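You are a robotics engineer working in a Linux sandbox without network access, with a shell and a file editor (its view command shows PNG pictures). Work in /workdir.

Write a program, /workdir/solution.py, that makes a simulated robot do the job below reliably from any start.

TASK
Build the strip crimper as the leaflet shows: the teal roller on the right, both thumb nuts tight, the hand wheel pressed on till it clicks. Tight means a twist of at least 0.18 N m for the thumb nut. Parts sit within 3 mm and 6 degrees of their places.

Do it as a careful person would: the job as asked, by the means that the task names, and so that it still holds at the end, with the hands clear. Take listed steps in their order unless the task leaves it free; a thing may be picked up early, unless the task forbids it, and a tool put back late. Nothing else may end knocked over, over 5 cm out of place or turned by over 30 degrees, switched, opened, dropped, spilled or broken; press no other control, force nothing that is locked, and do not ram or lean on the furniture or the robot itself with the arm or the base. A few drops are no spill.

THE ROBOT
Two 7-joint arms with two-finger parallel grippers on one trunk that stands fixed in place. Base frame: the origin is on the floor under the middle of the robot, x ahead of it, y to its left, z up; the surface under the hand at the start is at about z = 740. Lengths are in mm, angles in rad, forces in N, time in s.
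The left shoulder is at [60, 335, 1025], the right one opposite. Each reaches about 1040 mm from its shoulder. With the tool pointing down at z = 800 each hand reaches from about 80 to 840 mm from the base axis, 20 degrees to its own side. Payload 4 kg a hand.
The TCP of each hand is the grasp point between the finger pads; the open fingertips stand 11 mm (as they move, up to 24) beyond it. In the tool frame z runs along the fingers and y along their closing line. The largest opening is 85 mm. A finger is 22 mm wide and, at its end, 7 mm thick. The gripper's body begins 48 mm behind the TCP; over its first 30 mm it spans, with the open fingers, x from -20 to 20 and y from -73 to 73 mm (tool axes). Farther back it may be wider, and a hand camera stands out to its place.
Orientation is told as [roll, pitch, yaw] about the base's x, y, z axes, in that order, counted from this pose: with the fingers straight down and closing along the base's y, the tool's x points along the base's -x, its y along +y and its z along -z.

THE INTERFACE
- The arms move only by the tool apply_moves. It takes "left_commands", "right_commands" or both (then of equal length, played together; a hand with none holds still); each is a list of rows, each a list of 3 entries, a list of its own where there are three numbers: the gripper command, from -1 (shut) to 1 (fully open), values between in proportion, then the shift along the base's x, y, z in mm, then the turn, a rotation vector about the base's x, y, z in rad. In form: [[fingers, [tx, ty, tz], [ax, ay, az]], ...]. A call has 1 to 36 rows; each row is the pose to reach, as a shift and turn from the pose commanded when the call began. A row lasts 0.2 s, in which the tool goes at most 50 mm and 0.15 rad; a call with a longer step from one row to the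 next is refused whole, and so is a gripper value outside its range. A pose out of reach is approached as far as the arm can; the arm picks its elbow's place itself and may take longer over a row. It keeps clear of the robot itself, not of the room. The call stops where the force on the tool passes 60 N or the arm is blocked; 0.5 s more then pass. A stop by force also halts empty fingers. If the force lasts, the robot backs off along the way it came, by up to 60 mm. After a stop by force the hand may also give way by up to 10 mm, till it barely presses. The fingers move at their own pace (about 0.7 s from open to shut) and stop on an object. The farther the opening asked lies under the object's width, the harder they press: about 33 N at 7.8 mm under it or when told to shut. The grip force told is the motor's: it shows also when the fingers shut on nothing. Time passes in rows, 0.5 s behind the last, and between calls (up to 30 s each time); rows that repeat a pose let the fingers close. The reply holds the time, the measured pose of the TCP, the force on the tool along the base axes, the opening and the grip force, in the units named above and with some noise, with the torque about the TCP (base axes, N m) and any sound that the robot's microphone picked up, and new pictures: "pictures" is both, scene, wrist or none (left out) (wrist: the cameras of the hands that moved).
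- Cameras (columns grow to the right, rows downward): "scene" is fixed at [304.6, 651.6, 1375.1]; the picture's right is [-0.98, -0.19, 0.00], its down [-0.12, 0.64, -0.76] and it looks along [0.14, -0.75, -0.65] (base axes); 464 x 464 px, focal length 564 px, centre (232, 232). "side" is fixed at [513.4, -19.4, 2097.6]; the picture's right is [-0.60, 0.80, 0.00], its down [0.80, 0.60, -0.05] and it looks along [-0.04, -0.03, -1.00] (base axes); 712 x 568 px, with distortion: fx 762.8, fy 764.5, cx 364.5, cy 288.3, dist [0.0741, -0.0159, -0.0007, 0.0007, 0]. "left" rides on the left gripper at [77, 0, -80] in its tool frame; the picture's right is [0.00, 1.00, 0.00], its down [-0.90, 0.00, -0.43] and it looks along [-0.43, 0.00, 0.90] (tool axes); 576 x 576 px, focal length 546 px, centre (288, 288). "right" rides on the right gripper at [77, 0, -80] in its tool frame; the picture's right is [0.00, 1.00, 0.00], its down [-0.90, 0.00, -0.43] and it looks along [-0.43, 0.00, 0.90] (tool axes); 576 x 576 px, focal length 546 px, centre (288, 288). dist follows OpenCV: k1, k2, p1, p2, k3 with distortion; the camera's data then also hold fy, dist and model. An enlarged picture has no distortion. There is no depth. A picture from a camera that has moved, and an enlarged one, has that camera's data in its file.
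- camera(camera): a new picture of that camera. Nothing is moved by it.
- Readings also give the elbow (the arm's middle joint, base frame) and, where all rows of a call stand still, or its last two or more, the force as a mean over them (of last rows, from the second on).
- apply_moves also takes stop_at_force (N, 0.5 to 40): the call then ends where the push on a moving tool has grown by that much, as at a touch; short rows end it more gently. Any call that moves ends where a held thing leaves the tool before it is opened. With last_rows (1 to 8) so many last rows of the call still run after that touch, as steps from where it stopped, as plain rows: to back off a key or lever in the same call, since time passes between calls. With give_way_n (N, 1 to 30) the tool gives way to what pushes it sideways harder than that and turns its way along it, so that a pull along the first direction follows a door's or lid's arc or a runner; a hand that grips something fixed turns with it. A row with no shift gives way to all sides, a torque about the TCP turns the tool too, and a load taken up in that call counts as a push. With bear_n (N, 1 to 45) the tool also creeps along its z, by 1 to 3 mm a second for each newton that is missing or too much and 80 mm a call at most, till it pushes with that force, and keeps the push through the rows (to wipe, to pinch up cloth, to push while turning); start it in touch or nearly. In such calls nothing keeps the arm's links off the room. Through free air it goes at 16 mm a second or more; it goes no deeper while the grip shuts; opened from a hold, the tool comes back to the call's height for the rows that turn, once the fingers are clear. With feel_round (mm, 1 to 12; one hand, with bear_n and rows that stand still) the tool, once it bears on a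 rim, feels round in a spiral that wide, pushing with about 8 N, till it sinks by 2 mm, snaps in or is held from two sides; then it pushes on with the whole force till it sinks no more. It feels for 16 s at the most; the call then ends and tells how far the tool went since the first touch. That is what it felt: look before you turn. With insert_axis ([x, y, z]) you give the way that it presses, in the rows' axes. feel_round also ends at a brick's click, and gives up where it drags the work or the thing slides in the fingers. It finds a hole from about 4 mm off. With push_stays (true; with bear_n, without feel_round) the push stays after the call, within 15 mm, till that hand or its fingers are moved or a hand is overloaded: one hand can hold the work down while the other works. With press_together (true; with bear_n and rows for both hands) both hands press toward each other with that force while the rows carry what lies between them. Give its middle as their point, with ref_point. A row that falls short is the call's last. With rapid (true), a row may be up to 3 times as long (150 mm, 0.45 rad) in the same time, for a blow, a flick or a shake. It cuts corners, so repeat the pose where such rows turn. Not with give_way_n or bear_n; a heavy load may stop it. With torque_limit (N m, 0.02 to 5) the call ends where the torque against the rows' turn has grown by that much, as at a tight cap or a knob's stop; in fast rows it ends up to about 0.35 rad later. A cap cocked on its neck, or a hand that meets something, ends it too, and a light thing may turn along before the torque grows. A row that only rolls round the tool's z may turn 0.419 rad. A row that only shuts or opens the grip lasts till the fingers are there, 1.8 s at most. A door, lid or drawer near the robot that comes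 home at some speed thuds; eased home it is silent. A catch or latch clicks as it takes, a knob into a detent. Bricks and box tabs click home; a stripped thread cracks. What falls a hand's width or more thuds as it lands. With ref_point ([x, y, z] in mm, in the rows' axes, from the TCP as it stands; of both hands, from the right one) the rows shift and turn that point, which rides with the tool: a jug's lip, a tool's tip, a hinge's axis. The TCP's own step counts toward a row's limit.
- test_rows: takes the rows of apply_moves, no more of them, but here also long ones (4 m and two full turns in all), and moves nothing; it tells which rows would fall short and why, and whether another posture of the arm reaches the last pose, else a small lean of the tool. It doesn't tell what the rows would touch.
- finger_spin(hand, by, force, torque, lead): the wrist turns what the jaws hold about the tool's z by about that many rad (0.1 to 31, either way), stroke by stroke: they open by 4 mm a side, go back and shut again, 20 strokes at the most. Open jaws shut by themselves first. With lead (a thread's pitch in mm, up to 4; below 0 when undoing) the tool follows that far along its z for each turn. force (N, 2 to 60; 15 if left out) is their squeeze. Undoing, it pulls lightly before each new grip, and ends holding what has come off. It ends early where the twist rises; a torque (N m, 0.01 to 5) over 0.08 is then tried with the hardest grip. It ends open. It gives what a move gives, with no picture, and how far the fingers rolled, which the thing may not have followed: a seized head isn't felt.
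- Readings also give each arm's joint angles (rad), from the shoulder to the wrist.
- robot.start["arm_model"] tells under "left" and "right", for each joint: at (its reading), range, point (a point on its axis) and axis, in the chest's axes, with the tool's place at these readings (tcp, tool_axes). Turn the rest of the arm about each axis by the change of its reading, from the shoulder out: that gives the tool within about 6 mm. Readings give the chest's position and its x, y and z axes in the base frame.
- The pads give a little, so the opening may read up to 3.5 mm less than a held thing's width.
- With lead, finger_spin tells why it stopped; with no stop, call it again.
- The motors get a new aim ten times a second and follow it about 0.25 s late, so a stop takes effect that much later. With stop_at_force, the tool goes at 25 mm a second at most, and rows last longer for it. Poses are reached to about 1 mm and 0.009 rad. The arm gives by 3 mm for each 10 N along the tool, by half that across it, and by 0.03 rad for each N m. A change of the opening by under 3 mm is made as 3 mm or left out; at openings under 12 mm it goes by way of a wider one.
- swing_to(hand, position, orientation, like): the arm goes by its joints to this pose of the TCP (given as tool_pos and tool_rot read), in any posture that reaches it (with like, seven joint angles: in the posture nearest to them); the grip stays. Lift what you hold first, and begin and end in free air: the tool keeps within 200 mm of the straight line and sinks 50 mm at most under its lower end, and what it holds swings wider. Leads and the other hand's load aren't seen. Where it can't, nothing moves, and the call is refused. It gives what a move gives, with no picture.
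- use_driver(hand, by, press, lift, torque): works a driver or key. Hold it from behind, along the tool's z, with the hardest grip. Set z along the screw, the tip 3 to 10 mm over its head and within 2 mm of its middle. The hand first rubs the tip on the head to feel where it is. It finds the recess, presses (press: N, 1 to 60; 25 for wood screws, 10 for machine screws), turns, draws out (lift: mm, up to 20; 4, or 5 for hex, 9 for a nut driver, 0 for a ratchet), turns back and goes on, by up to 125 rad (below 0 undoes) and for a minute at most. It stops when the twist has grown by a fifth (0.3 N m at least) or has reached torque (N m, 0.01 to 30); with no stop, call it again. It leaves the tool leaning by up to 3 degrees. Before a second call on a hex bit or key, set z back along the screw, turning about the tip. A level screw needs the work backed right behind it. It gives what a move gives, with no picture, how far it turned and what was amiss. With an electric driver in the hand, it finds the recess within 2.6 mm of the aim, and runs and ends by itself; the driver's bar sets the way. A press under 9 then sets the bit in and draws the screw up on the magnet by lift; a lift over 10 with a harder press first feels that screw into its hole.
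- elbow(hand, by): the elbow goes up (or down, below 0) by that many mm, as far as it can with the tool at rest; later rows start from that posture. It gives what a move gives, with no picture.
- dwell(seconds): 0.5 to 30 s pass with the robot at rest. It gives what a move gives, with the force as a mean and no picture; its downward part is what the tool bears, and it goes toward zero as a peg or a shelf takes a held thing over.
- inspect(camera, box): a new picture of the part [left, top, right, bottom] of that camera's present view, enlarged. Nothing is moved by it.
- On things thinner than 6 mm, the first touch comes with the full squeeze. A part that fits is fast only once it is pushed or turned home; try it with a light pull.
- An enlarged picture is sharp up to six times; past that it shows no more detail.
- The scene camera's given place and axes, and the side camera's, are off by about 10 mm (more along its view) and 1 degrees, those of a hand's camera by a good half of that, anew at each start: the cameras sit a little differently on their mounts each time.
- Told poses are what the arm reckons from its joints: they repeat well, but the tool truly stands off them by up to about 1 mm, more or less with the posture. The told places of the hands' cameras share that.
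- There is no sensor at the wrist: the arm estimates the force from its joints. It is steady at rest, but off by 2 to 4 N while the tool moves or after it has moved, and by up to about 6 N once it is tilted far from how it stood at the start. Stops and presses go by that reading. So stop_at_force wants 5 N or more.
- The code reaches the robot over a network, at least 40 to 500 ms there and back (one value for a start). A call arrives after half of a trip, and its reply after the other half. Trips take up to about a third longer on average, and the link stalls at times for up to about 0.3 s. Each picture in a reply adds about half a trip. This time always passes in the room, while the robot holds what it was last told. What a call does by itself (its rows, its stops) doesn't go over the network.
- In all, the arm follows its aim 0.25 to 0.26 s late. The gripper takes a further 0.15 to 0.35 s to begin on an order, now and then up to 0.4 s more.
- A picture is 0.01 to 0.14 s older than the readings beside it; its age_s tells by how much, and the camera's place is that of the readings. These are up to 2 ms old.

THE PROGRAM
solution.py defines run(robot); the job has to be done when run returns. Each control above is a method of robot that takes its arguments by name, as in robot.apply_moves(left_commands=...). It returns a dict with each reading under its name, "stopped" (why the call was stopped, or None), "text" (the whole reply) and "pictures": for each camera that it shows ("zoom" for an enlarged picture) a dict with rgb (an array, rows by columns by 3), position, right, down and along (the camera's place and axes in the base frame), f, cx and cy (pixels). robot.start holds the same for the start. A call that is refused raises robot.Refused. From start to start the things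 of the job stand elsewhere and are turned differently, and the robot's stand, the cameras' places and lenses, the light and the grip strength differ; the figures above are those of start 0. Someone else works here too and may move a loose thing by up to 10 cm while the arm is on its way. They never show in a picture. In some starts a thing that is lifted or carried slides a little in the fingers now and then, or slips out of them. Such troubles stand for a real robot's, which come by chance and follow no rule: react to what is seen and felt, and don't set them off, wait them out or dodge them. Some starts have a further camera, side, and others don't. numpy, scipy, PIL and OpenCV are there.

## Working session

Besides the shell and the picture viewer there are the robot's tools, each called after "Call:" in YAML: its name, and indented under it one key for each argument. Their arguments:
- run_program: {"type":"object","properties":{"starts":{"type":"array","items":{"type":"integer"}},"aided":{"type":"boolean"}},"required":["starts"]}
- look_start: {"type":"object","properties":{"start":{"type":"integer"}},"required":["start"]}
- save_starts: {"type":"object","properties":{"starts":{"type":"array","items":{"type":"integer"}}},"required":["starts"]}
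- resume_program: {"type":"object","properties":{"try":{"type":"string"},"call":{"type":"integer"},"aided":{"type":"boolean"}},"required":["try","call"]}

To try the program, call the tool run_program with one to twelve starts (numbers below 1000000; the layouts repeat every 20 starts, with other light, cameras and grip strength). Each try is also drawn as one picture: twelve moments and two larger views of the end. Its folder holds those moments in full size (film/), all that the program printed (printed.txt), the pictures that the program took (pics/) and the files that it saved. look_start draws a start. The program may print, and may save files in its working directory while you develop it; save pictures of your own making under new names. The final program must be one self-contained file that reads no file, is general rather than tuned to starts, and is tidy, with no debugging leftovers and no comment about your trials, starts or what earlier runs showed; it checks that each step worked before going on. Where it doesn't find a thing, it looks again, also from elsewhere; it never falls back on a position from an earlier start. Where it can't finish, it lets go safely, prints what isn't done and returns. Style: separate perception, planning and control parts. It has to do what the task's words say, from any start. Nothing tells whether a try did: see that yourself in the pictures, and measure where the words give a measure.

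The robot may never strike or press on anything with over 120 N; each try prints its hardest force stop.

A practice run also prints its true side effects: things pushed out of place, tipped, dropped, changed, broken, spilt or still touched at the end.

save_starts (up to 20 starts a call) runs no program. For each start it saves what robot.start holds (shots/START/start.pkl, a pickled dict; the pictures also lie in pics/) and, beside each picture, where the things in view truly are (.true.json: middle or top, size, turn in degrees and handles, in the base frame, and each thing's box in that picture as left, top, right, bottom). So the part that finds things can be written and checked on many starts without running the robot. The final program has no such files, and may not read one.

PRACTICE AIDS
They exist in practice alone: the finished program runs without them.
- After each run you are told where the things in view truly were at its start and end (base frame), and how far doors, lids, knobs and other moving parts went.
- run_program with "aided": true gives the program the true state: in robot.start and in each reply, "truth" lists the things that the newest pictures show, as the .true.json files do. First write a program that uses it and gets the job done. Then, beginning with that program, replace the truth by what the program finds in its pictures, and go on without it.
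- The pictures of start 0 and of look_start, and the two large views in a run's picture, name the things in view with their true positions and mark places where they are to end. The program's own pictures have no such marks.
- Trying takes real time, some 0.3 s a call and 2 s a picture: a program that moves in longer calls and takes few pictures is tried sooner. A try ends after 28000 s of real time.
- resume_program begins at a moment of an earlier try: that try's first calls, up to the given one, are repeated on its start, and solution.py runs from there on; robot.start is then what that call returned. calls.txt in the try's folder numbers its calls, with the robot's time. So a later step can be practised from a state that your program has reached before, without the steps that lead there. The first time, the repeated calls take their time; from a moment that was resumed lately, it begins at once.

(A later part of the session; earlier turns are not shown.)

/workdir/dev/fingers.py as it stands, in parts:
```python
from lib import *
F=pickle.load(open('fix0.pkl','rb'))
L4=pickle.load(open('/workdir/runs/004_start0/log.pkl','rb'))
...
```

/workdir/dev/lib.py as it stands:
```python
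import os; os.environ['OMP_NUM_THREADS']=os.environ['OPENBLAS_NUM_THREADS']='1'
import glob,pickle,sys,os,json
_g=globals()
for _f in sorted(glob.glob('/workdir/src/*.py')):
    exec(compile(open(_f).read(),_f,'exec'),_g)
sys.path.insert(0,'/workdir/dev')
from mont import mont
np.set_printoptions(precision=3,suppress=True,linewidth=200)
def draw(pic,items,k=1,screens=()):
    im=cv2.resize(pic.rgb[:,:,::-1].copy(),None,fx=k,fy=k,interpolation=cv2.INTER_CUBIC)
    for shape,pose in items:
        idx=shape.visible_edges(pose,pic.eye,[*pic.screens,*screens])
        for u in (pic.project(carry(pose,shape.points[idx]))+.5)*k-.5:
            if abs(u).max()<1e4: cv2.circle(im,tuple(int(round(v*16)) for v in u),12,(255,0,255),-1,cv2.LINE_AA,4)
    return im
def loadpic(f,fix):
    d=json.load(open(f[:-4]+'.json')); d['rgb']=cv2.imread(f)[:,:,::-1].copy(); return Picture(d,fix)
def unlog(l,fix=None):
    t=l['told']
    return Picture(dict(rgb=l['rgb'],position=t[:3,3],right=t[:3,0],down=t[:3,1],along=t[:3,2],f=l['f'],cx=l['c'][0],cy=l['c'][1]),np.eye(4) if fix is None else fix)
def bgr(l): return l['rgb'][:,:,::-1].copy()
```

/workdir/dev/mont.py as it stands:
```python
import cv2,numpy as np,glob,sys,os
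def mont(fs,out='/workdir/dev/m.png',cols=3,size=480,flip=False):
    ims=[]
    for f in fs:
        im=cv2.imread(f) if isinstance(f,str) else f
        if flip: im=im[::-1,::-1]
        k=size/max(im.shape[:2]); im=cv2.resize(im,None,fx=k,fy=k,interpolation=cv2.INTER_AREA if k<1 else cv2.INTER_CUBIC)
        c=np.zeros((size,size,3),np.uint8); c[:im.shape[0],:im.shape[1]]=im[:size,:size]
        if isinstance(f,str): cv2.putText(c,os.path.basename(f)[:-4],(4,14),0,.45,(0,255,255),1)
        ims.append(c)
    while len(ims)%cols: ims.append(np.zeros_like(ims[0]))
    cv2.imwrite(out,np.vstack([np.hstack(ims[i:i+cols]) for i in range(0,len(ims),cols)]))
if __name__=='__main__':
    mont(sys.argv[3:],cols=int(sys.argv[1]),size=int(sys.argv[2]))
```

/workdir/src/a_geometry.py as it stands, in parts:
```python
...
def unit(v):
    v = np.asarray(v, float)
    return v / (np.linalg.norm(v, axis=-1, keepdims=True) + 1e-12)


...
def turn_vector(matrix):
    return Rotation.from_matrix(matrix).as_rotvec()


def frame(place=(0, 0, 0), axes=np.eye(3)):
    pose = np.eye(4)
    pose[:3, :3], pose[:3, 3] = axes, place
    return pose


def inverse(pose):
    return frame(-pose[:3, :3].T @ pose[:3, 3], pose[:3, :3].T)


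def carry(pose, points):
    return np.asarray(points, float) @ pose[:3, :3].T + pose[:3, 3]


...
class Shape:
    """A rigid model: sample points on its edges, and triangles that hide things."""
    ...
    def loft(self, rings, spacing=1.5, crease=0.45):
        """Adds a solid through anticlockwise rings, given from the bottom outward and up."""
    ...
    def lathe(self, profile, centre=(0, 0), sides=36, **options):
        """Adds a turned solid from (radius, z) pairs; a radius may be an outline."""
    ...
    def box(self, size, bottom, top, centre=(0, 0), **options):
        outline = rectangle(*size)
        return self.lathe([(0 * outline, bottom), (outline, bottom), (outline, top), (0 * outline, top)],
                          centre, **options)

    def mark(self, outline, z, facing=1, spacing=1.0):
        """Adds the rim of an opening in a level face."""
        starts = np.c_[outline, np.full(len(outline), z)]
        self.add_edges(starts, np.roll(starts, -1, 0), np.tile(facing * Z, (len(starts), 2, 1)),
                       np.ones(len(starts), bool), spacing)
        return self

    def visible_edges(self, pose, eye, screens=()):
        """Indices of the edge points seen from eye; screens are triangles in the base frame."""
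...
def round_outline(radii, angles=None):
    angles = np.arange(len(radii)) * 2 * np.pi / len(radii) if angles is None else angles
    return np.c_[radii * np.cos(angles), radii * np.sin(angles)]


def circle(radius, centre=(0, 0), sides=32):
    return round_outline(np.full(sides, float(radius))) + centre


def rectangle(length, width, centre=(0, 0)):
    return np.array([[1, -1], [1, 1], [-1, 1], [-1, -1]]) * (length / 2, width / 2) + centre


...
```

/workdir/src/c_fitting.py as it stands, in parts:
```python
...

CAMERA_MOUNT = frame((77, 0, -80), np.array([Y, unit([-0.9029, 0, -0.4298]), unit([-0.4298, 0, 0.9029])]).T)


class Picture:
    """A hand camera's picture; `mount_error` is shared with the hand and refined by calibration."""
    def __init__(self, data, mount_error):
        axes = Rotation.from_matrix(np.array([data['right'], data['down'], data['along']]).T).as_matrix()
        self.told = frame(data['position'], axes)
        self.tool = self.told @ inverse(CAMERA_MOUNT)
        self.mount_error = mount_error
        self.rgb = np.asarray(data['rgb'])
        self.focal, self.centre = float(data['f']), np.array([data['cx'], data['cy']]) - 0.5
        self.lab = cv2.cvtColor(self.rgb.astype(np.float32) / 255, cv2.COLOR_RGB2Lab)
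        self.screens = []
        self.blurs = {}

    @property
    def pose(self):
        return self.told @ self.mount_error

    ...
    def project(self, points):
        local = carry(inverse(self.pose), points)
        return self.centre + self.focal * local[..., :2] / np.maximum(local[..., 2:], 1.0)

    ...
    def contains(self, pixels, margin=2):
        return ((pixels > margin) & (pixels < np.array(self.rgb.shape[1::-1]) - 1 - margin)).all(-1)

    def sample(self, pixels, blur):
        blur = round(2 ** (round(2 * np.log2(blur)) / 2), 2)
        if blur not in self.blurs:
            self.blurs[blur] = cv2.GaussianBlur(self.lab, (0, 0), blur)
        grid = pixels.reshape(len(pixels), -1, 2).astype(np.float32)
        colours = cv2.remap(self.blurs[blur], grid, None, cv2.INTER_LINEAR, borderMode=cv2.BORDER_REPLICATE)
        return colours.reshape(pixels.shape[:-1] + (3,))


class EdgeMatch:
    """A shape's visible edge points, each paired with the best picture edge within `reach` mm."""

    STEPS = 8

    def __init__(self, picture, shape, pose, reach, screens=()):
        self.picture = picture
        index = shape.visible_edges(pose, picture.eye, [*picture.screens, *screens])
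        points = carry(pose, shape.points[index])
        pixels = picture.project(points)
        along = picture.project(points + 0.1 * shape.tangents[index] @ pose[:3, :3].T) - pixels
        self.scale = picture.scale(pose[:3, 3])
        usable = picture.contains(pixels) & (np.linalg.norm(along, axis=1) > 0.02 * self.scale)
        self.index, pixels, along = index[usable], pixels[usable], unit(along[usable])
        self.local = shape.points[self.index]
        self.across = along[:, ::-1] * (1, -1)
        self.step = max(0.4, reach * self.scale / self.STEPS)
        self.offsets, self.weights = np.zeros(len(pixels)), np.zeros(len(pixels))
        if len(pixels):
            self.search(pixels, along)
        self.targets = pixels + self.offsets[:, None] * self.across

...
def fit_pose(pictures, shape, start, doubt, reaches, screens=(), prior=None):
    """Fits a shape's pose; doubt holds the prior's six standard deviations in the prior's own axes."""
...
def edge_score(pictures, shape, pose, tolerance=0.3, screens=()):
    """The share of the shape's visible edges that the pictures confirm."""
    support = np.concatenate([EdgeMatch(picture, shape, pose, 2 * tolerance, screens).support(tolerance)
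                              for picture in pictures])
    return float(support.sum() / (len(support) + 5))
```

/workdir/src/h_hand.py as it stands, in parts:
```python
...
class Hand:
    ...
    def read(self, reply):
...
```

Call:
run_program:
  starts: [0,1,2,3,4,5,7,10,13,15,18,19]
  aided: true

```text
start 0: the program ran to its end; ended at 137 s after 96 calls; force stops 0; side effects: none; picture: runs/009_start0/film.png
truly, at the start (base frame, mm): crimper base middle [446.0, 4.0, 775.0], turned -102.0 degrees; axle pin middle [515.0, 289.0, 772.0], turned -94.0 degrees; thick washer middle [508.0, 195.0, 758.0], turned -94.0 degrees; spacer middle [599.0, -300.0, 753.0], turned 151.0 degrees; slotted strip guide middle [375.0, 289.0, 767.0], turned -94.0 degrees; axle pin middle [512.0, 244.0, 772.0], turned -94.0 degrees; thick washer middle [506.0, 157.0, 758.0], turned -94.0 degrees; spacer middle [445.0, -265.0, 761.0], turned -90.0 degrees; slotted strip guide middle [580.0, 161.0, 746.0], turned -69.0 degrees; short fluted roller middle [565.0, 265.0, 756.0], turned -71.0 degrees; necked fluted roller middle [414.0, 154.0, 771.0], turned -12.0 degrees; top plate middle [515.0, -280.0, 762.0], turned -90.0 degrees; thumb nut middle [303.0, -181.0, 746.0], turned -80.0 degrees; thumb nut middle [297.0, -350.0, 746.0], turned 167.0 degrees; hand wheel middle [405.0, -338.0, 759.0], turned -90.0 degrees; board of frame parts middle [450.0, -280.0, 750.0], turned -90.0 degrees
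truly, at the end (base frame, mm): crimper base middle [446.0, 4.0, 775.0], turned -102.0 degrees; axle pin middle [515.0, 289.0, 772.0], turned -94.0 degrees; thick washer middle [508.0, 195.0, 758.0], turned -94.0 degrees; spacer middle [599.0, -300.0, 753.0], turned 151.0 degrees; slotted strip guide middle [375.0, 289.0, 767.0], turned -94.0 degrees; axle pin middle [512.0, 244.0, 772.0], turned -94.0 degrees; thick washer middle [506.0, 157.0, 758.0], turned -94.0 degrees; spacer middle [445.0, -265.0, 761.0], turned -90.0 degrees; slotted strip guide middle [580.0, 161.0, 746.0], turned -69.0 degrees; short fluted roller middle [565.0, 265.0, 756.0], turned -71.0 degrees; top plate middle [515.0, -280.0, 762.0], turned -90.0 degrees; thumb nut middle [303.0, -181.0, 746.0], turned -80.0 degrees; thumb nut middle [297.0, -350.0, 746.0], turned 167.0 degrees; hand wheel middle [405.0, -338.0, 759.0], turned -90.0 degrees; board of frame parts middle [450.0, -280.0, 750.0], turned -90.0 degrees; board of rollers middle [441.0, 234.0, 751.0], turned -94.0 degrees

start 1: the program ran to its end; ended at 141 s after 100 calls; force stops 0; side effects: none; picture: runs/009_start1/film.png
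truly, at the start (base frame, mm): crimper base middle [385.0, 16.0, 775.0], turned -122.0 degrees; axle pin middle [470.0, 340.0, 772.0], turned -90.0 degrees; thick washer middle [470.0, 246.0, 758.0], turned -90.0 degrees; spacer middle [604.0, -264.0, 753.0], turned -10.0 degrees; slotted strip guide middle [330.0, 330.0, 767.0], turned -90.0 degrees; axle pin middle [470.0, 295.0, 772.0], turned -90.0 degrees; thick washer middle [470.0, 208.0, 758.0], turned -90.0 degrees; spacer middle [395.0, -215.0, 761.0], turned -90.0 degrees; slotted strip guide middle [242.0, -28.0, 759.0], turned 170.0 degrees; short fluted roller middle [584.0, 362.0, 751.0], turned 58.0 degrees; necked fluted roller middle [412.0, 212.0, 771.0], turned -47.0 degrees; top plate middle [465.0, -230.0, 762.0], turned -90.0 degrees; thumb nut middle [242.0, -87.0, 746.0], turned 129.0 degrees; thumb nut middle [233.0, -159.0, 746.0], turned 172.0 degrees; hand wheel middle [355.0, -288.0, 759.0], turned -90.0 degrees; board of rollers middle [400.0, 280.0, 751.0], turned -90.0 degrees
truly, at the end (base frame, mm): crimper base middle [385.0, 16.0, 775.0], turned -122.0 degrees; axle pin middle [470.0, 340.0, 772.0], turned -90.0 degrees; thick washer middle [470.0, 246.0, 758.0], turned -90.0 degrees; spacer middle [604.0, -264.0, 753.0], turned -10.0 degrees; slotted strip guide middle [330.0, 330.0, 767.0], turned -90.0 degrees; axle pin middle [470.0, 295.0, 772.0], turned -90.0 degrees; thick washer middle [470.0, 208.0, 758.0], turned -90.0 degrees; spacer middle [395.0, -215.0, 761.0], turned -90.0 degrees; slotted strip guide middle [242.0, -28.0, 759.0], turned 170.0 degrees; short fluted roller middle [584.0, 362.0, 751.0], turned 58.0 degrees; necked fluted roller middle [412.0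, 212.0, 771.0], turned -47.0 degrees; top plate middle [465.0, -230.0, 762.0], turned -90.0 degrees; thumb nut middle [242.0, -87.0, 746.0], turned 129.0 degrees; thumb nut middle [233.0, -159.0, 746.0], turned 172.0 degrees; hand wheel middle [355.0, -288.0, 759.0], turned -90.0 degrees; board of rollers middle [400.0, 280.0, 751.0], turned -90.0 degrees

start 2: the program ran to its end; ended at 155 s after 99 calls; force stops 0; side effects: none; picture: runs/009_start2/film.png
truly, at the start (base frame, mm): crimper base middle [435.0, -127.0, 775.0], turned -69.0 degrees; axle pin middle [508.0, 184.0, 772.0], turned -96.0 degrees; thick washer middle [498.0, 90.0, 758.0], turned -96.0 degrees; spacer middle [378.0, -508.0, 753.0], turned -100.0 degrees; slotted strip guide middle [368.0, 189.0, 767.0], turned -96.0 degrees; axle pin middle [504.0, 139.0, 772.0], turned -96.0 degrees; thick washer middle [494.0, 53.0, 758.0], turned -96.0 degrees; spacer middle [445.0, -365.0, 761.0], turned -90.0 degrees; slotted strip guide middle [601.0, 89.0, 759.0], turned -84.0 degrees; short fluted roller middle [454.0, 210.0, 759.0], turned -157.0 degrees; necked fluted roller middle [385.0, 58.0, 771.0], turned 177.0 degrees; top plate middle [515.0, -380.0, 762.0], turned -90.0 degrees; thumb nut middle [273.0, -220.0, 746.0], turned 144.0 degrees; thumb nut middle [380.0, -374.0, 754.0], turned -90.0 degrees; hand wheel middle [308.0, -376.0, 751.0], turned -179.0 degrees; board of frame parts middle [450.0, -380.0, 750.0], turned -90.0 degrees
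truly, at the end (base frame, mm): crimper base middle [435.0, -127.0, 775.0], turned -69.0 degrees; axle pin middle [508.0, 184.0, 772.0], turned -96.0 degrees; thick washer middle [498.0, 90.0, 758.0], turned -96.0 degrees; spacer middle [378.0, -508.0, 753.0], turned -100.0 degrees; slotted strip guide middle [368.0, 189.0, 767.0], turned -96.0 degrees; axle pin middle [504.0, 139.0, 772.0], turned -96.0 degrees; thick washer middle [494.0, 53.0, 758.0], turned -96.0 degrees; spacer middle [445.0, -365.0, 761.0], turned -90.0 degrees; slotted strip guide middle [601.0, 89.0, 759.0], turned -84.0 degrees; short fluted roller middle [454.0, 210.0, 759.0], turned -157.0 degrees; necked fluted roller middle [385.0, 58.0, 771.0], turned 177.0 degrees; top plate middle [515.0, -380.0, 762.0], turned -90.0 degrees; thumb nut middle [273.0, -220.0, 746.0], turned 144.0 degrees; thumb nut middle [380.0, -374.0, 754.0], turned -90.0 degrees; hand wheel middle [308.0, -376.0, 751.0], turned -179.0 degrees; board of frame parts middle [450.0, -380.0, 750.0], turned -90.0 degrees

start 3: the program ran to its end; ended at 131 s after 100 calls; force stops 0; side effects: none; picture: runs/009_start3/film.png
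truly, at the start (base frame, mm): crimper base middle [486.0, -63.0, 775.0], turned -94.0 degrees; axle pin middle [502.0, 247.0, 772.0], turned -100.0 degrees; thick washer middle [485.0, 155.0, 758.0], turned -100.0 degrees; spacer middle [323.0, -326.0, 748.0], turned -82.0 degrees; slotted strip guide middle [362.0, 262.0, 767.0], turned -100.0 degrees; axle pin middle [494.0, 203.0, 772.0], turned -100.0 degrees; thick washer middle [479.0, 117.0, 758.0], turned -100.0 degrees; spacer middle [445.0, -303.0, 761.0], turned -83.0 degrees; slotted strip guide middle [597.0, 278.0, 759.0], turned 46.0 degrees; short fluted roller middle [403.0, 275.0, 759.0], turned 171.0 degrees; necked fluted roller middle [408.0, 112.0, 771.0], turned 20.0 degrees; top plate middle [517.0, -310.0, 762.0], turned -83.0 degrees; thumb nut middle [296.0, -153.0, 746.0], turned 172.0 degrees; thumb nut middle [290.0, -369.0, 746.0], turned -170.0 degrees; hand wheel middle [414.0, -381.0, 759.0], turned -83.0 degrees; board of rollers middle [422.0, 200.0, 751.0], turned -100.0 degrees
truly, at the end (base frame, mm): crimper base middle [486.0, -63.0, 775.0], turned -94.0 degrees; axle pin middle [502.0, 247.0, 772.0], turned -100.0 degrees; thick washer middle [485.0, 155.0, 758.0], turned -100.0 degrees; spacer middle [323.0, -326.0, 748.0], turned -82.0 degrees; slotted strip guide middle [362.0, 262.0, 767.0], turned -100.0 degrees; axle pin middle [494.0, 203.0, 772.0], turned -100.0 degrees; thick washer middle [479.0, 117.0, 758.0], turned -100.0 degrees; spacer middle [445.0, -303.0, 761.0], turned -83.0 degrees; slotted strip guide middle [597.0, 278.0, 759.0], turned 46.0 degrees; short fluted roller middle [403.0, 275.0, 759.0], turned 171.0 degrees; necked fluted roller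 middle [408.0, 112.0, 771.0], turned 20.0 degrees; top plate middle [517.0, -310.0, 762.0], turned -83.0 degrees; thumb nut middle [296.0, -153.0, 746.0], turned 172.0 degrees; thumb nut middle [290.0, -369.0, 746.0], turned -170.0 degrees; hand wheel middle [414.0, -381.0, 759.0], turned -83.0 degrees; board of frame parts middle [452.0, -318.0, 750.0], turned -83.0 degrees

start 4: the program ran to its end; ended at 120 s after 101 calls; force stops 0; side effects: none; picture: runs/009_start4/film.png
truly, at the start (base frame, mm): crimper base middle [477.0, 15.0, 775.0], turned -96.0 degrees; axle pin middle [518.0, 353.0, 772.0], turned -77.0 degrees; thick washer middle [538.0, 261.0, 758.0], turned -77.0 degrees; spacer middle [617.0, -237.0, 753.0], turned -112.0 degrees; slotted strip guide middle [383.0, 313.0, 767.0], turned -77.0 degrees; axle pin middle [527.0, 309.0, 772.0], turned -77.0 degrees; thick washer middle [546.0, 224.0, 758.0], turned -77.0 degrees; spacer middle [445.0, -215.0, 761.0], turned -90.0 degrees; slotted strip guide middle [401.0, 364.0, 767.0], turned 23.0 degrees; short fluted roller middle [571.0, 354.0, 756.0], turned 52.0 degrees; necked fluted roller middle [499.0, 214.0, 771.0], turned -73.0 degrees; top plate middle [515.0, -230.0, 762.0], turned -90.0 degrees; thumb nut middle [333.0, -195.0, 751.0], turned 172.0 degrees; thumb nut middle [293.0, -210.0, 746.0], turned -80.0 degrees; hand wheel middle [405.0, -288.0, 759.0], turned -90.0 degrees; board of rollers middle [462.0, 279.0, 751.0], turned -77.0 degrees
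truly, at the end (base frame, mm): crimper base middle [477.0, 15.0, 775.0], turned -96.0 degrees; axle pin middle [518.0, 353.0, 772.0], turned -77.0 degrees; thick washer middle [538.0, 261.0, 758.0], turned -77.0 degrees; spacer middle [617.0, -237.0, 753.0], turned -112.0 degrees; slotted strip guide middle [383.0, 313.0, 767.0], turned -77.0 degrees; axle pin middle [527.0, 309.0, 772.0], turned -77.0 degrees; thick washer middle [546.0, 224.0, 758.0], turned -77.0 degrees; spacer middle [445.0, -215.0, 761.0], turned -90.0 degrees; slotted strip guide middle [401.0, 364.0, 767.0], turned 23.0 degrees; short fluted roller middle [571.0, 354.0, 756.0], turned 52.0 degrees; necked fluted roller middle [499.0, 214.0, 771.0], turned -73.0 degrees; top plate middle [515.0, -230.0, 762.0], turned -90.0 degrees; thumb nut middle [333.0, -195.0, 751.0], turned 172.0 degrees; thumb nut middle [293.0, -210.0, 746.0], turned -80.0 degrees; hand wheel middle [405.0, -288.0, 759.0], turned -90.0 degrees; board of rollers middle [462.0, 279.0, 751.0], turned -77.0 degrees

start 5: the program ran to its end; ended at 123 s after 97 calls; force stops 0; side effects: none; picture: runs/009_start5/film.png
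truly, at the start (base frame, mm): crimper base middle [390.0, -125.0, 775.0], turned -64.0 degrees; axle pin middle [450.0, 205.0, 772.0], turned -86.0 degrees; thick washer middle [457.0, 111.0, 758.0], turned -86.0 degrees; spacer middle [294.0, -383.0, 761.0], turned 121.0 degrees; slotted strip guide middle [311.0, 185.0, 767.0], turned -86.0 degrees; axle pin middle [453.0, 160.0, 772.0], turned -86.0 degrees; thick washer middle [459.0, 73.0, 758.0], turned -86.0 degrees; spacer middle [393.0, -364.0, 761.0], turned -90.0 degrees; slotted strip guide middle [538.0, 97.0, 759.0], turned -83.0 degrees; short fluted roller middle [270.0, 246.0, 755.0], turned 9.0 degrees; necked fluted roller middle [370.0, 57.0, 771.0], turned 102.0 degrees; top plate middle [463.0, -379.0, 762.0], turned -90.0 degrees; thumb nut middle [254.0, -246.0, 746.0], turned -68.0 degrees; thumb nut middle [236.0, -296.0, 746.0], turned 106.0 degrees; hand wheel middle [353.0, -437.0, 759.0], turned -90.0 degrees; board of frame parts middle [398.0, -379.0, 750.0], turned -90.0 degrees
truly, at the end (base frame, mm): crimper base middle [390.0, -125.0, 775.0], turned -64.0 degrees; axle pin middle [450.0, 205.0, 772.0], turned -86.0 degrees; thick washer middle [457.0, 111.0, 758.0], turned -86.0 degrees; spacer middle [294.0, -383.0, 761.0], turned 121.0 degrees; slotted strip guide middle [311.0, 185.0, 767.0], turned -86.0 degrees; axle pin middle [453.0, 160.0, 772.0], turned -86.0 degrees; thick washer middle [459.0, 73.0, 758.0], turned -86.0 degrees; spacer middle [393.0, -364.0, 761.0], turned -90.0 degrees; slotted strip guide middle [538.0, 97.0, 759.0], turned -83.0 degrees; short fluted roller middle [270.0, 246.0, 755.0], turned 9.0 degrees; necked fluted roller middle [370.0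, 57.0, 771.0], turned 102.0 degrees; top plate middle [463.0, -379.0, 762.0], turned -90.0 degrees; thumb nut middle [254.0, -246.0, 746.0], turned -68.0 degrees; thumb nut middle [236.0, -296.0, 746.0], turned 106.0 degrees; hand wheel middle [353.0, -437.0, 759.0], turned -90.0 degrees; board of frame parts middle [398.0, -379.0, 750.0], turned -90.0 degrees

start 7: the program ran to its end; ended at 123 s after 101 calls; force stops 0; side effects: none; picture: runs/009_start7/film.png
truly, at the start (base frame, mm): crimper base middle [568.0, -17.0, 775.0], turned -65.0 degrees; axle pin middle [620.0, 290.0, 772.0], turned -90.0 degrees; thick washer middle [620.0, 196.0, 758.0], turned -90.0 degrees; spacer middle [398.0, 99.0, 753.0], turned 34.0 degrees; slotted strip guide middle [480.0, 280.0, 767.0], turned -90.0 degrees; axle pin middle [620.0, 245.0, 772.0], turned -90.0 degrees; thick washer middle [620.0, 158.0, 758.0], turned -90.0 degrees; spacer middle [545.0, -265.0, 761.0], turned -90.0 degrees; slotted strip guide middle [406.0, 148.0, 759.0], turned -168.0 degrees; short fluted roller middle [673.0, 221.0, 756.0], turned -51.0 degrees; necked fluted roller middle [559.0, 193.0, 771.0], turned -143.0 degrees; top plate middle [615.0, -280.0, 762.0], turned -90.0 degrees; thumb nut middle [392.0, -239.0, 746.0], turned -159.0 degrees; thumb nut middle [432.0, -321.0, 750.0], turned 0.0 degrees; hand wheel middle [505.0, -338.0, 759.0], turned -90.0 degrees; board of frame parts middle [550.0, -280.0, 750.0], turned -90.0 degrees
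truly, at the end (base frame, mm): crimper base middle [568.0, -17.0, 775.0], turned -65.0 degrees; axle pin middle [620.0, 290.0, 772.0], turned -90.0 degrees; thick washer middle [620.0, 196.0, 758.0], turned -90.0 degrees; spacer middle [398.0, 99.0, 753.0], turned 34.0 degrees; slotted strip guide middle [480.0, 280.0, 767.0], turned -90.0 degrees; axle pin middle [620.0, 245.0, 772.0], turned -90.0 degrees; thick washer middle [620.0, 158.0, 758.0], turned -90.0 degrees; spacer middle [545.0, -265.0, 761.0], turned -90.0 degrees; slotted strip guide middle [406.0, 148.0, 759.0], turned -168.0 degrees; short fluted roller middle [673.0, 221.0, 756.0], turned -51.0 degrees; necked fluted roller middle [559.0, 193.0, 771.0], turned -143.0 degrees; top plate middle [615.0, -280.0, 762.0], turned -90.0 degrees; thumb nut middle [392.0, -239.0, 746.0], turned -159.0 degrees; thumb nut middle [432.0, -321.0, 750.0], turned 0.0 degrees; hand wheel middle [505.0, -338.0, 759.0], turned -90.0 degrees; board of frame parts middle [550.0, -280.0, 750.0], turned -90.0 degrees

start 10: the program ran to its end; ended at 113 s after 99 calls; force stops 0; side effects: none; picture: runs/009_start10/film.png
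truly, at the start (base frame, mm): crimper base middle [510.0, -100.0, 775.0], turned -94.0 degrees; axle pin middle [554.0, 225.0, 772.0], turned -89.0 degrees; thick washer middle [556.0, 131.0, 758.0], turned -89.0 degrees; spacer middle [345.0, -170.0, 753.0], turned 132.0 degrees; slotted strip guide middle [414.0, 212.0, 767.0], turned -89.0 degrees; axle pin middle [555.0, 180.0, 772.0], turned -89.0 degrees; thick washer middle [556.0, 93.0, 758.0], turned -89.0 degrees; spacer middle [498.0, -312.0, 761.0], turned -93.0 degrees; slotted strip guide middle [342.0, 288.0, 759.0], turned 28.0 degrees; short fluted roller middle [739.0, 224.0, 751.0], turned -6.0 degrees; necked fluted roller middle [508.0, 102.0, 771.0], turned -13.0 degrees; top plate middle [568.0, -330.0, 762.0], turned -93.0 degrees; thumb nut middle [390.0, -252.0, 751.0], turned -158.0 degrees; thumb nut middle [339.0, -367.0, 746.0], turned -25.0 degrees; hand wheel middle [455.0, -383.0, 759.0], turned -93.0 degrees; board of rollers middle [485.0, 163.0, 751.0], turned -89.0 degrees
truly, at the end (base frame, mm): crimper base middle [510.0, -100.0, 775.0], turned -94.0 degrees; axle pin middle [554.0, 225.0, 772.0], turned -89.0 degrees; thick washer middle [556.0, 131.0, 758.0], turned -89.0 degrees; spacer middle [345.0, -170.0, 753.0], turned 132.0 degrees; slotted strip guide middle [414.0, 212.0, 767.0], turned -89.0 degrees; axle pin middle [555.0, 180.0, 772.0], turned -89.0 degrees; thick washer middle [556.0, 93.0, 758.0], turned -89.0 degrees; spacer middle [498.0, -312.0, 761.0], turned -93.0 degrees; slotted strip guide middle [342.0, 288.0, 759.0], turned 28.0 degrees; short fluted roller middle [739.0, 224.0, 751.0], turned -6.0 degrees; necked fluted roller middle [508.0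, 102.0, 771.0], turned -13.0 degrees; top plate middle [568.0, -330.0, 762.0], turned -93.0 degrees; thumb nut middle [390.0, -252.0, 751.0], turned -158.0 degrees; thumb nut middle [339.0, -367.0, 746.0], turned -25.0 degrees; hand wheel middle [455.0, -383.0, 759.0], turned -93.0 degrees; board of frame parts middle [503.0, -327.0, 750.0], turned -93.0 degrees

start 13: the program ran to its end; ended at 120 s after 101 calls; force stops 0; side effects: none; picture: runs/009_start13/film.png
truly, at the start (base frame, mm): crimper base middle [482.0, -46.0, 775.0], turned -101.0 degrees; axle pin middle [574.0, 231.0, 772.0], turned -92.0 degrees; thick washer middle [570.0, 138.0, 758.0], turned -92.0 degrees; spacer middle [684.0, -365.0, 753.0], turned 94.0 degrees; slotted strip guide middle [433.0, 227.0, 767.0], turned -92.0 degrees; axle pin middle [572.0, 186.0, 772.0], turned -92.0 degrees; thick washer middle [569.0, 100.0, 758.0], turned -92.0 degrees; spacer middle [495.0, -315.0, 761.0], turned -90.0 degrees; slotted strip guide middle [356.0, 154.0, 746.0], turned -95.0 degrees; short fluted roller middle [461.0, 357.0, 751.0], turned -48.0 degrees; necked fluted roller middle [523.0, 117.0, 771.0], turned 176.0 degrees; top plate middle [565.0, -330.0, 762.0], turned -90.0 degrees; thumb nut middle [382.0, -283.0, 750.0], turned 145.0 degrees; thumb nut middle [430.0, -324.0, 754.0], turned -90.0 degrees; hand wheel middle [455.0, -388.0, 759.0], turned -90.0 degrees; board of rollers middle [501.0, 174.0, 751.0], turned -92.0 degrees
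truly, at the end (base frame, mm): crimper base middle [482.0, -46.0, 775.0], turned -101.0 degrees; axle pin middle [574.0, 231.0, 772.0], turned -92.0 degrees; thick washer middle [570.0, 138.0, 758.0], turned -92.0 degrees; spacer middle [684.0, -365.0, 753.0], turned 94.0 degrees; slotted strip guide middle [433.0, 227.0, 767.0], turned -92.0 degrees; axle pin middle [572.0, 186.0, 772.0], turned -92.0 degrees; thick washer middle [569.0, 100.0, 758.0], turned -92.0 degrees; spacer middle [495.0, -315.0, 761.0], turned -90.0 degrees; slotted strip guide middle [356.0, 154.0, 746.0], turned -95.0 degrees; short fluted roller middle [461.0, 357.0, 751.0], turned -48.0 degrees; necked fluted roller middle [523.0, 117.0, 771.0], turned 176.0 degrees; top plate middle [565.0, -330.0, 762.0], turned -90.0 degrees; thumb nut middle [382.0, -283.0, 750.0], turned 145.0 degrees; thumb nut middle [430.0, -324.0, 754.0], turned -90.0 degrees; hand wheel middle [455.0, -388.0, 759.0], turned -90.0 degrees; board of frame parts middle [500.0, -330.0, 750.0], turned -90.0 degrees

start 15: the program ran to its end; ended at 110 s after 98 calls; force stops 0; side effects: none; picture: runs/009_start15/film.png
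truly, at the start (base frame, mm): crimper base middle [471.0, -55.0, 775.0], turned -128.0 degrees; axle pin middle [523.0, 254.0, 772.0], turned -78.0 degrees; thick washer middle [542.0, 162.0, 758.0], turned -78.0 degrees; spacer middle [404.0, -482.0, 753.0], turned -16.0 degrees; slotted strip guide middle [387.0, 216.0, 767.0], turned -78.0 degrees; axle pin middle [532.0, 210.0, 772.0], turned -78.0 degrees; thick washer middle [549.0, 125.0, 758.0], turned -78.0 degrees; spacer middle [445.0, -315.0, 761.0], turned -90.0 degrees; slotted strip guide middle [359.0, 294.0, 746.0], turned -20.0 degrees; short fluted roller middle [436.0, 230.0, 759.0], turned 5.0 degrees; necked fluted roller middle [469.0, 86.0, 771.0], turned -153.0 degrees; top plate middle [515.0, -330.0, 762.0], turned -90.0 degrees; thumb nut middle [320.0, -247.0, 746.0], turned -56.0 degrees; thumb nut middle [294.0, -307.0, 746.0], turned 155.0 degrees; hand wheel middle [305.0, -384.0, 751.0], turned -50.0 degrees; board of rollers middle [466.0, 181.0, 751.0], turned -78.0 degrees
truly, at the end (base frame, mm): crimper base middle [471.0, -55.0, 775.0], turned -128.0 degrees; axle pin middle [523.0, 254.0, 772.0], turned -78.0 degrees; thick washer middle [542.0, 162.0, 758.0], turned -78.0 degrees; spacer middle [404.0, -482.0, 753.0], turned -16.0 degrees; slotted strip guide middle [387.0, 216.0, 767.0], turned -78.0 degrees; axle pin middle [532.0, 210.0, 772.0], turned -78.0 degrees; thick washer middle [549.0, 125.0, 758.0], turned -78.0 degrees; spacer middle [445.0, -315.0, 761.0], turned -90.0 degrees; slotted strip guide middle [359.0, 294.0, 746.0], turned -20.0 degrees; short fluted roller middle [436.0, 230.0, 759.0], turned 5.0 degrees; necked fluted roller middle [469.0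, 86.0, 771.0], turned -153.0 degrees; top plate middle [515.0, -330.0, 762.0], turned -90.0 degrees; thumb nut middle [320.0, -247.0, 746.0], turned -56.0 degrees; thumb nut middle [294.0, -307.0, 746.0], turned 155.0 degrees; hand wheel middle [305.0, -384.0, 751.0], turned -50.0 degrees; board of frame parts middle [450.0, -330.0, 750.0], turned -90.0 degrees

start 18: the program ran to its end; ended at 137 s after 95 calls; force stops 0; side effects: none; picture: runs/009_start18/film.png
truly, at the start (base frame, mm): crimper base middle [455.0, -14.0, 775.0], turned -73.0 degrees; axle pin middle [520.0, 279.0, 772.0], turned -97.0 degrees; thick washer middle [509.0, 186.0, 758.0], turned -97.0 degrees; spacer middle [295.0, -3.0, 753.0], turned -29.0 degrees; slotted strip guide middle [380.0, 286.0, 767.0], turned -97.0 degrees; axle pin middle [515.0, 234.0, 772.0], turned -97.0 degrees; thick washer middle [505.0, 148.0, 758.0], turned -97.0 degrees; spacer middle [445.0, -258.0, 761.0], turned -90.0 degrees; slotted strip guide middle [293.0, 291.0, 759.0], turned 46.0 degrees; short fluted roller middle [662.0, 248.0, 751.0], turned 65.0 degrees; necked fluted roller middle [431.0, 195.0, 771.0], turned -154.0 degrees; top plate middle [515.0, -272.0, 762.0], turned -90.0 degrees; thumb nut middle [294.0, -168.0, 746.0], turned -141.0 degrees; thumb nut middle [333.0, -253.0, 751.0], turned -135.0 degrees; hand wheel middle [405.0, -331.0, 759.0], turned -90.0 degrees; board of frame parts middle [450.0, -273.0, 750.0], turned -90.0 degrees
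truly, at the end (base frame, mm): crimper base middle [455.0, -14.0, 775.0], turned -73.0 degrees; axle pin middle [520.0, 279.0, 772.0], turned -97.0 degrees; thick washer middle [509.0, 186.0, 758.0], turned -97.0 degrees; spacer middle [295.0, -3.0, 753.0], turned -29.0 degrees; slotted strip guide middle [380.0, 286.0, 767.0], turned -97.0 degrees; axle pin middle [515.0, 234.0, 772.0], turned -97.0 degrees; thick washer middle [505.0, 148.0, 758.0], turned -97.0 degrees; spacer middle [445.0, -258.0, 761.0], turned -90.0 degrees; slotted strip guide middle [293.0, 291.0, 759.0], turned 46.0 degrees; short fluted roller middle [662.0, 248.0, 751.0], turned 65.0 degrees; necked fluted roller middle [431.0, 195.0, 771.0], turned -154.0 degrees; top plate middle [515.0, -272.0, 762.0], turned -90.0 degrees; thumb nut middle [294.0, -168.0, 746.0], turned -141.0 degrees; thumb nut middle [333.0, -253.0, 751.0], turned -135.0 degrees; hand wheel middle [405.0, -331.0, 759.0], turned -90.0 degrees; board of frame parts middle [450.0, -273.0, 750.0], turned -90.0 degrees

start 19: the program ran to its end; ended at 120 s after 94 calls; force stops 0; side effects: none; picture: runs/009_start19/film.png
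truly, at the start (base frame, mm): crimper base middle [387.0, 5.0, 775.0], turned -98.0 degrees; axle pin middle [476.0, 354.0, 772.0], turned -89.0 degrees; thick washer middle [478.0, 260.0, 758.0], turned -89.0 degrees; spacer middle [236.0, -122.0, 753.0], turned 86.0 degrees; slotted strip guide middle [336.0, 341.0, 767.0], turned -89.0 degrees; axle pin middle [477.0, 309.0, 772.0], turned -89.0 degrees; thick washer middle [479.0, 222.0, 758.0], turned -89.0 degrees; spacer middle [395.0, -215.0, 761.0], turned -90.0 degrees; slotted strip guide middle [248.0, 420.0, 759.0], turned -39.0 degrees; short fluted roller middle [336.0, 279.0, 759.0], turned 124.0 degrees; necked fluted roller middle [414.0, 215.0, 771.0], turned 23.0 degrees; top plate middle [465.0, -230.0, 762.0], turned -90.0 degrees; thumb nut middle [258.0, -171.0, 746.0], turned 3.0 degrees; thumb nut middle [257.0, -292.0, 746.0], turned -135.0 degrees; hand wheel middle [355.0, -288.0, 759.0], turned -90.0 degrees; board of frame parts middle [400.0, -230.0, 750.0], turned -90.0 degrees
truly, at the end (base frame, mm): crimper base middle [387.0, 5.0, 775.0], turned -98.0 degrees; axle pin middle [476.0, 354.0, 772.0], turned -89.0 degrees; thick washer middle [478.0, 260.0, 758.0], turned -89.0 degrees; spacer middle [236.0, -122.0, 753.0], turned 86.0 degrees; slotted strip guide middle [336.0, 341.0, 767.0], turned -89.0 degrees; axle pin middle [477.0, 309.0, 772.0], turned -89.0 degrees; thick washer middle [479.0, 222.0, 758.0], turned -89.0 degrees; spacer middle [395.0, -215.0, 761.0], turned -90.0 degrees; slotted strip guide middle [248.0, 420.0, 759.0], turned -39.0 degrees; short fluted roller middle [336.0, 279.0, 759.0], turned 124.0 degrees; necked fluted roller middle [414.0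, 215.0, 771.0], turned 23.0 degrees; top plate middle [465.0, -230.0, 762.0], turned -90.0 degrees; thumb nut middle [258.0, -171.0, 746.0], turned 3.0 degrees; thumb nut middle [257.0, -292.0, 746.0], turned -135.0 degrees; hand wheel middle [355.0, -288.0, 759.0], turned -90.0 degrees; board of rollers middle [407.0, 292.0, 751.0], turned -89.0 degrees
```

```bash
du -sh /workdir/runs; df -h /workdir | tail -1
```

```text
992M	/workdir/runs
/dev/vda        252G  2.5G   79G   3% /
```

```bash
cd /workdir; cat > src/b_parts.py <<'E'
# =============================================================================
# Models of the gripper and of the things on the table
# =============================================================================

TABLE = 740.0
OPENINGS = (0, 12.2, 25.2, 42.3, 64.4, 85)
FINGER_COMMANDS = (-1, -0.7, -0.4, 0, 0.5, 1)
PAD_WIDTH, PAD_LENGTH, PAD_THICKNESS = 22.0, 37.5, 6.6
CAMERA_MOUNT = frame((77, 0, -80), np.array([Y, unit([-0.9029, 0, -0.4298]), unit([-0.4298, 0, 0.9029])]).T)


def fingertip(opening):
    """How far the fingertips stand beyond the TCP."""
    return np.sqrt(57.15 ** 2 - ((opening - 11.3) / 2) ** 2) - 32.25


def finger_pads(opening):
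    tip, corner = fingertip(opening), 4.85
    arc = np.linspace(0, np.pi / 2, 5)
    side = np.vstack([[PAD_WIDTH / 2, tip - PAD_LENGTH],
                      np.c_[PAD_WIDTH / 2 - corner * (1 - np.cos(arc)), tip - corner * (1 - np.sin(arc))]])
    outline = np.vstack([side, side[::-1] * (-1, 1)])
    middle = 0 * outline + (0, tip - 10)
    inner, rubber, outer = opening / 2 + np.array([0, 1.5, PAD_THICKNESS])
    shape = Shape()
    for low, high in ((inner, rubber), (rubber, outer), (-rubber, -inner), (-outer, -rubber)):
        shape.loft([np.insert(ring, 1, y, axis=1)
                    for ring, y in ((middle, high), (outline, high), (outline, low), (middle, low))])
    return shape


def finger_bulk(opening):
    """Triangles, in the tool frame, round all of the fingers that the camera sees."""
    tip, shape = fingertip(opening), Shape()
    for side in (-1, 1):
        for bottom, top, thickness in ((-PAD_LENGTH, 0.3, PAD_THICKNESS + 0.3), (-PAD_LENGTH, -8, 14), (-70, -30, 30)):
            shape.box((PAD_WIDTH + 0.6, thickness), tip + bottom, tip + top,
                      (0, side * (opening + thickness - 0.4) / 2), spacing=100)
    return shape.triangles


def toothed_outline():
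    centres = np.arange(14)[:, None] * 2 * np.pi / 14
    return round_outline(np.tile([14.65, 18.5, 18.5, 14.65], 14), (centres + [-0.133, -0.036, 0.036, 0.133]).ravel())


def roller_shape(bottom, necked):
    teeth = toothed_outline()
    shape = Shape().lathe([(0 * teeth, bottom), (teeth, bottom), (teeth, bottom + 22), (0 * teeth, bottom + 22)])
    shape.mark(circle(4.3), bottom, -1)
    if necked:
        return shape.lathe([(0, bottom + 22), (8, bottom + 22), (8, bottom + 45.5), (6.5, bottom + 47), (0, bottom + 47)])
    return shape.mark(circle(4.3), bottom + 22)


def guide_shape():
    return Shape().box((24, 12), -19, 2.5).box((11, 12), 2.5, 19, (6.5, 0)).box((11, 12), 2.5, 19, (-6.5, 0))


def plate_shape():
    shape = Shape().box((144, 32), -2.5, 2.5)
    for x, radius in ((-STUD_X, 3.45), (-AXLE_X, 4.45), (AXLE_X, 8.5), (STUD_X, 3.45)):
        shape.mark(circle(radius, (x, 0)), 2.5).mark(circle(radius, (x, 0)), -2.5, -1)
    return shape


def wheel_shape():
    rim = round_outline(19.5 + 0.8 * np.cos(9 * np.arange(54) * 2 * np.pi / 54))
    return Shape().lathe([(0 * rim, -11), (12 * unit(rim), -11), (12 * unit(rim), -3), (rim, -3), (rim, 9),
                          (0.872 * rim, 11), (0 * rim, 11)], crease=0.7).mark(circle(8.2), -11, -1)


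def base_shape():
    """The crimper's base; its origin is the middle of the top, and x runs to the right."""
    shape = Shape().box((156, 106), -18, 0, spacing=3).box((160, 110), -24, -18, spacing=6)
    for side in (-1, 1):
        shape.mark(circle(4.3, (side * AXLE_X, 0)), 0).mark(rectangle(24.6, 12.6, (0, side * POCKET_Y)), 0)
        shape.lathe([(0, 0), (3, 0), (3, STUD_TOP - 1), (2, STUD_TOP), (0, STUD_TOP)], (side * STUD_X, 0), 16, spacing=3)
    return shape


AXLE_X, STUD_X, POCKET_Y, STUD_TOP, BASE_HEIGHT = 17.3, 58.0, 36.0, 45.0, 24.0
SHAPES = dict(
    pin=Shape().lathe([(0, -24), (2.8, -24), (4, -22.5), (4, 22.5), (2.8, 24), (0, 24)], sides=24),
    washer=Shape().lathe([(4.8, -2), (12, -2), (12, 2), (4.8, 2), (4.3, 1.5), (4.3, -1.5), (4.8, -2)]),
    yellow=roller_shape(-11, False), teal=roller_shape(-23.5, True), guide=guide_shape(),
    spacer=Shape().lathe([(4.2, -13.5), (8, -13.5), (8, 13.5), (4.2, 13.5), (3.4, 12.7), (3.4, -12.7), (4.2, -13.5)]),
    plate=plate_shape(), wheel=wheel_shape(), base=base_shape(),
    nut=Shape().lathe([(3.3, -6.5), (7, -6.5), (7, -2.5), (13.1, -2.5), (13.1, 6.5), (3.3, 6.5), (3.3, -6.5)]))
E
python - <<'E'
import re
p='/workdir/src/c_fitting.py'
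s=open(p).read()
s=s.replace('''CAMERA_MOUNT = frame((77, 0, -80), np.array([Y, unit([-0.9029, 0, -0.4298]), unit([-0.4298, 0, 0.9029])]).T)


''','')
s=s.replace('''        self.blurs = {}

''','''        self.blurs, self.edge_maps = {}, {}

''')
s=s.replace('''        return colours.reshape(pixels.shape[:-1] + (3,))

''','''        return colours.reshape(pixels.shape[:-1] + (3,))

    def edge_map(self, shrink):
        """How clear an edge runs across each of eight directions, in the picture shrunk that many times."""
        if shrink not in self.edge_maps:
            small = cv2.GaussianBlur(self.lab, (0, 0), 0.8 * shrink)[::shrink, ::shrink]
            by_column, by_row = (cv2.Sobel(small, -1, *order, scale=0.4) for order in ((1, 0), (0, 1)))
            slopes = np.array([np.linalg.norm(np.float32(np.cos(a)) * by_column + np.float32(np.sin(a)) * by_row, axis=2)
                               for a in np.arange(8) * np.pi / 8])
            clear = np.maximum(slopes - 1.2 * np.roll(slopes, 4, 0) - 1.0, 0)
            self.edge_maps[shrink] = clear / (clear + 8.0)
        return self.edge_maps[shrink]

    def outline(self, shape, pose, screens=()):
        """The shape's edge points that this picture shows: indices, pixels and directions along the edges."""
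        index = shape.visible_edges(pose, self.eye, [*self.screens, *screens])
        points = carry(pose, shape.points[index])
        pixels = self.project(points)
        along = self.project(points + 0.1 * shape.tangents[index] @ pose[:3, :3].T) - pixels
        usable = self.contains(pixels) & (np.linalg.norm(along, axis=1) > 0.02 * self.scale(pose[:3, 3]))
        return index[usable], pixels[usable], unit(along[usable])

''')
old=s[s.index("        index = shape.visible_edges(pose, picture.eye, [*picture.screens, *screens])"):s.index("        self.local = shape.points[self.index]")]
s=s.replace(old,'''        self.scale = picture.scale(pose[:3, 3])
        self.index, pixels, along = picture.outline(shape, pose, screens)
''')
s+='''

def search_shift(picture, shape, pose, span, grain, screens=()):
    """Slides the shape's outline over the picture by up to `span` mm; gives the best score and ray."""
    scale = picture.scale(pose[:3, 3])
    shrink = max(1, round(grain * scale))
    reach = int(span * scale / shrink) + 1
    maps = picture.edge_map(shrink)
    _, pixels, along = picture.outline(shape, pose, screens)
    every = len(pixels) // 150 + 1
    directions = np.round(np.arctan2(-along[:, 0], along[:, 1]) * 8 / np.pi).astype(int) % 8
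    total = np.zeros((2 * reach + 1, 2 * reach + 1), np.float32)
    for (column, row), direction in zip(np.round(pixels[::every] / shrink).astype(int) - reach, directions[::every]):
        patch = maps[direction, max(row, 0):row + 2 * reach + 1, max(column, 0):column + 2 * reach + 1]
        total[max(-row, 0):, max(-column, 0):][:patch.shape[0], :patch.shape[1]] += patch
    best = np.array(np.unravel_index(total.argmax(), total.shape))[::-1]
    ray = picture.ray(picture.project(pose[:3, 3]) + shrink * (best - reach))
    return total.max() / (len(pixels) / every + 5), ray
'''
open(p,'w').write(s)
E
cat >> dev/lib.py <<'E'
def load(s,run='009'): return pickle.load(open(f'/workdir/runs/{run}_start{s}/log.pkl','rb'))
STARTS=[0,1,2,3,4,5,7,10,13,15,18,19]
NAMES={'axle pin':'pin','thick washer':'washer','short fluted roller':'yellow','necked fluted roller':'teal','slotted strip guide':'guide','spacer':'spacer','top plate':'plate','thumb nut':'nut','hand wheel':'wheel','crimper base':'base'}
E
cd dev; cat > t1.py <<'E'
from lib import *
import time
def calib(l,dw):
    p=unlog(l); p.told=CAMERA_MOUNT.copy()
    s=finger_pads(l['opening']+dw)
    c=[]
    for d in(-6,-3,0,3,6):
        P=frame(d*CAMERA_MOUNT[:3,2])
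        sc,ray=search_shift(p,s,P,10,.5)
        c.append((sc,frame(p.eye+ray*carry(inverse(p.pose),P[:3,3])[2])))
    P=max(c,key=lambda v:v[0])[1]
    P=fit_pose([p],s,P,[5,5,5,.02,.02,.02],[1.5,1,.6,.4,.3])
    return p,s,P
ims=[]
for st in STARTS[:6]:
    D=load(st)
    for h in('left','right'):
        F=[l for l in D['log'] if l['tag']=='finger' and l['h']==h]
        for l in F:
            t=time.time(); p,s,P=calib(l,.2); e=inverse(CAMERA_MOUNT)@inverse(P)@CAMERA_MOUNT
            print(st,h,l['opening'],P[:3,3],turn_vector(e[:3,:3])*1e3,round(edge_score([p],s,P,.15),2),round(time.time()-t,2))
            if st==0: ims.append(draw(p,[(s,P)]))
F=pickle.load(open('fix0.pkl','rb'))
for h in('left','right'): print(inverse(CAMERA_MOUNT@F[h]@inverse(CAMERA_MOUNT))[:3,3],turn_vector(F[h][:3,:3])*1e3)
mont(ims,cols=4,size=480)
E
python t1.py
```

```text
0 left 59.1 [ 0.768 -5.522  2.163] [ 2.594 10.512 -3.961] 0.77 0.32
0 left 25.2 [ 0.79  -5.521  2.1  ] [ 3.033 10.312 -3.796] 0.81 0.13
0 right 59.1 [ 7.148 -0.838 -2.162] [-19.793  -7.394  -1.469] 0.86 0.11
0 right 25.2 [ 7.015 -0.841 -2.071] [-21.553  -7.384  -1.093] 0.84 0.15
1 left 59.2 [ 5.631  2.053 -4.867] [ 7.561  6.063 -2.194] 0.86 0.11
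1 left 25.2 [ 5.61   2.053 -4.904] [ 6.352  5.848 -1.955] 0.84 0.12
1 right 60.0 [-3.228 -0.53  -0.988] [-7.751 14.71   1.27 ] 0.83 0.11
1 right 25.2 [-3.592 -0.529 -0.593] [-11.057  14.547   1.537] 0.87 0.11
2 left 59.2 [ 4.102 -1.518  2.479] [ 3.14  -4.012 -6.914] 0.84 0.07
2 left 25.2 [ 4.118 -1.515  2.378] [ 2.958 -3.444 -7.174] 0.82 0.09
2 right 59.2 [-3.83  -0.164 -2.166] [ 2.274 -7.014  7.993] 0.86 0.07
2 right 25.2 [-3.936 -0.163 -2.098] [ 0.677 -7.062  8.163] 0.86 0.1
3 left 59.2 [ 2.417  2.148 -0.489] [ -0.397 -10.226  -7.624] 0.79 0.07
3 left 25.2 [ 2.497  2.148 -0.659] [  0.662 -10.142  -8.093] 0.82 0.08
3 right 59.2 [-1.421  3.962 -2.715] [-11.782   2.553 -10.208] 0.88 0.1
3 right 25.2 [-1.357  3.973  2.774] [-11.262   2.767 -10.328] 0.53 0.12
4 left 59.3 [ 5.651  3.897 -7.734] [ 5.386 -5.301 -4.23 ] 0.89 0.1
4 left 25.2 [ 2.406  3.377 -4.476] [  1.363 -11.797   4.974] 0.48 0.08
4 right 59.3 [1.378 1.278 4.84 ] [ -5.842  12.663 -10.448] 0.83 0.07
4 right 25.2 [1.387 1.28  4.755] [ -5.564  12.622 -10.228] 0.84 0.08
5 left 59.2 [-0.685  3.152  7.325] [ 2.222 -0.79   4.946] 0.84 0.08
5 left 25.1 [-0.391  3.139  6.862] [ 5.297 -1.063  4.957] 0.81 0.13
5 right 59.2 [ 1.524  0.742 -5.025] [ 0.805 -0.692  2.082] 0.88 0.08
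5 right 25.1 [ 1.678  0.742 -5.265] [ 1.335 -0.825  2.755] 0.86 0.09
[ 0.172 -5.327  2.795] [-0.217  8.509 -1.025]
[ 6.964 -0.734 -2.251] [-19.913 -10.114   2.068]
```

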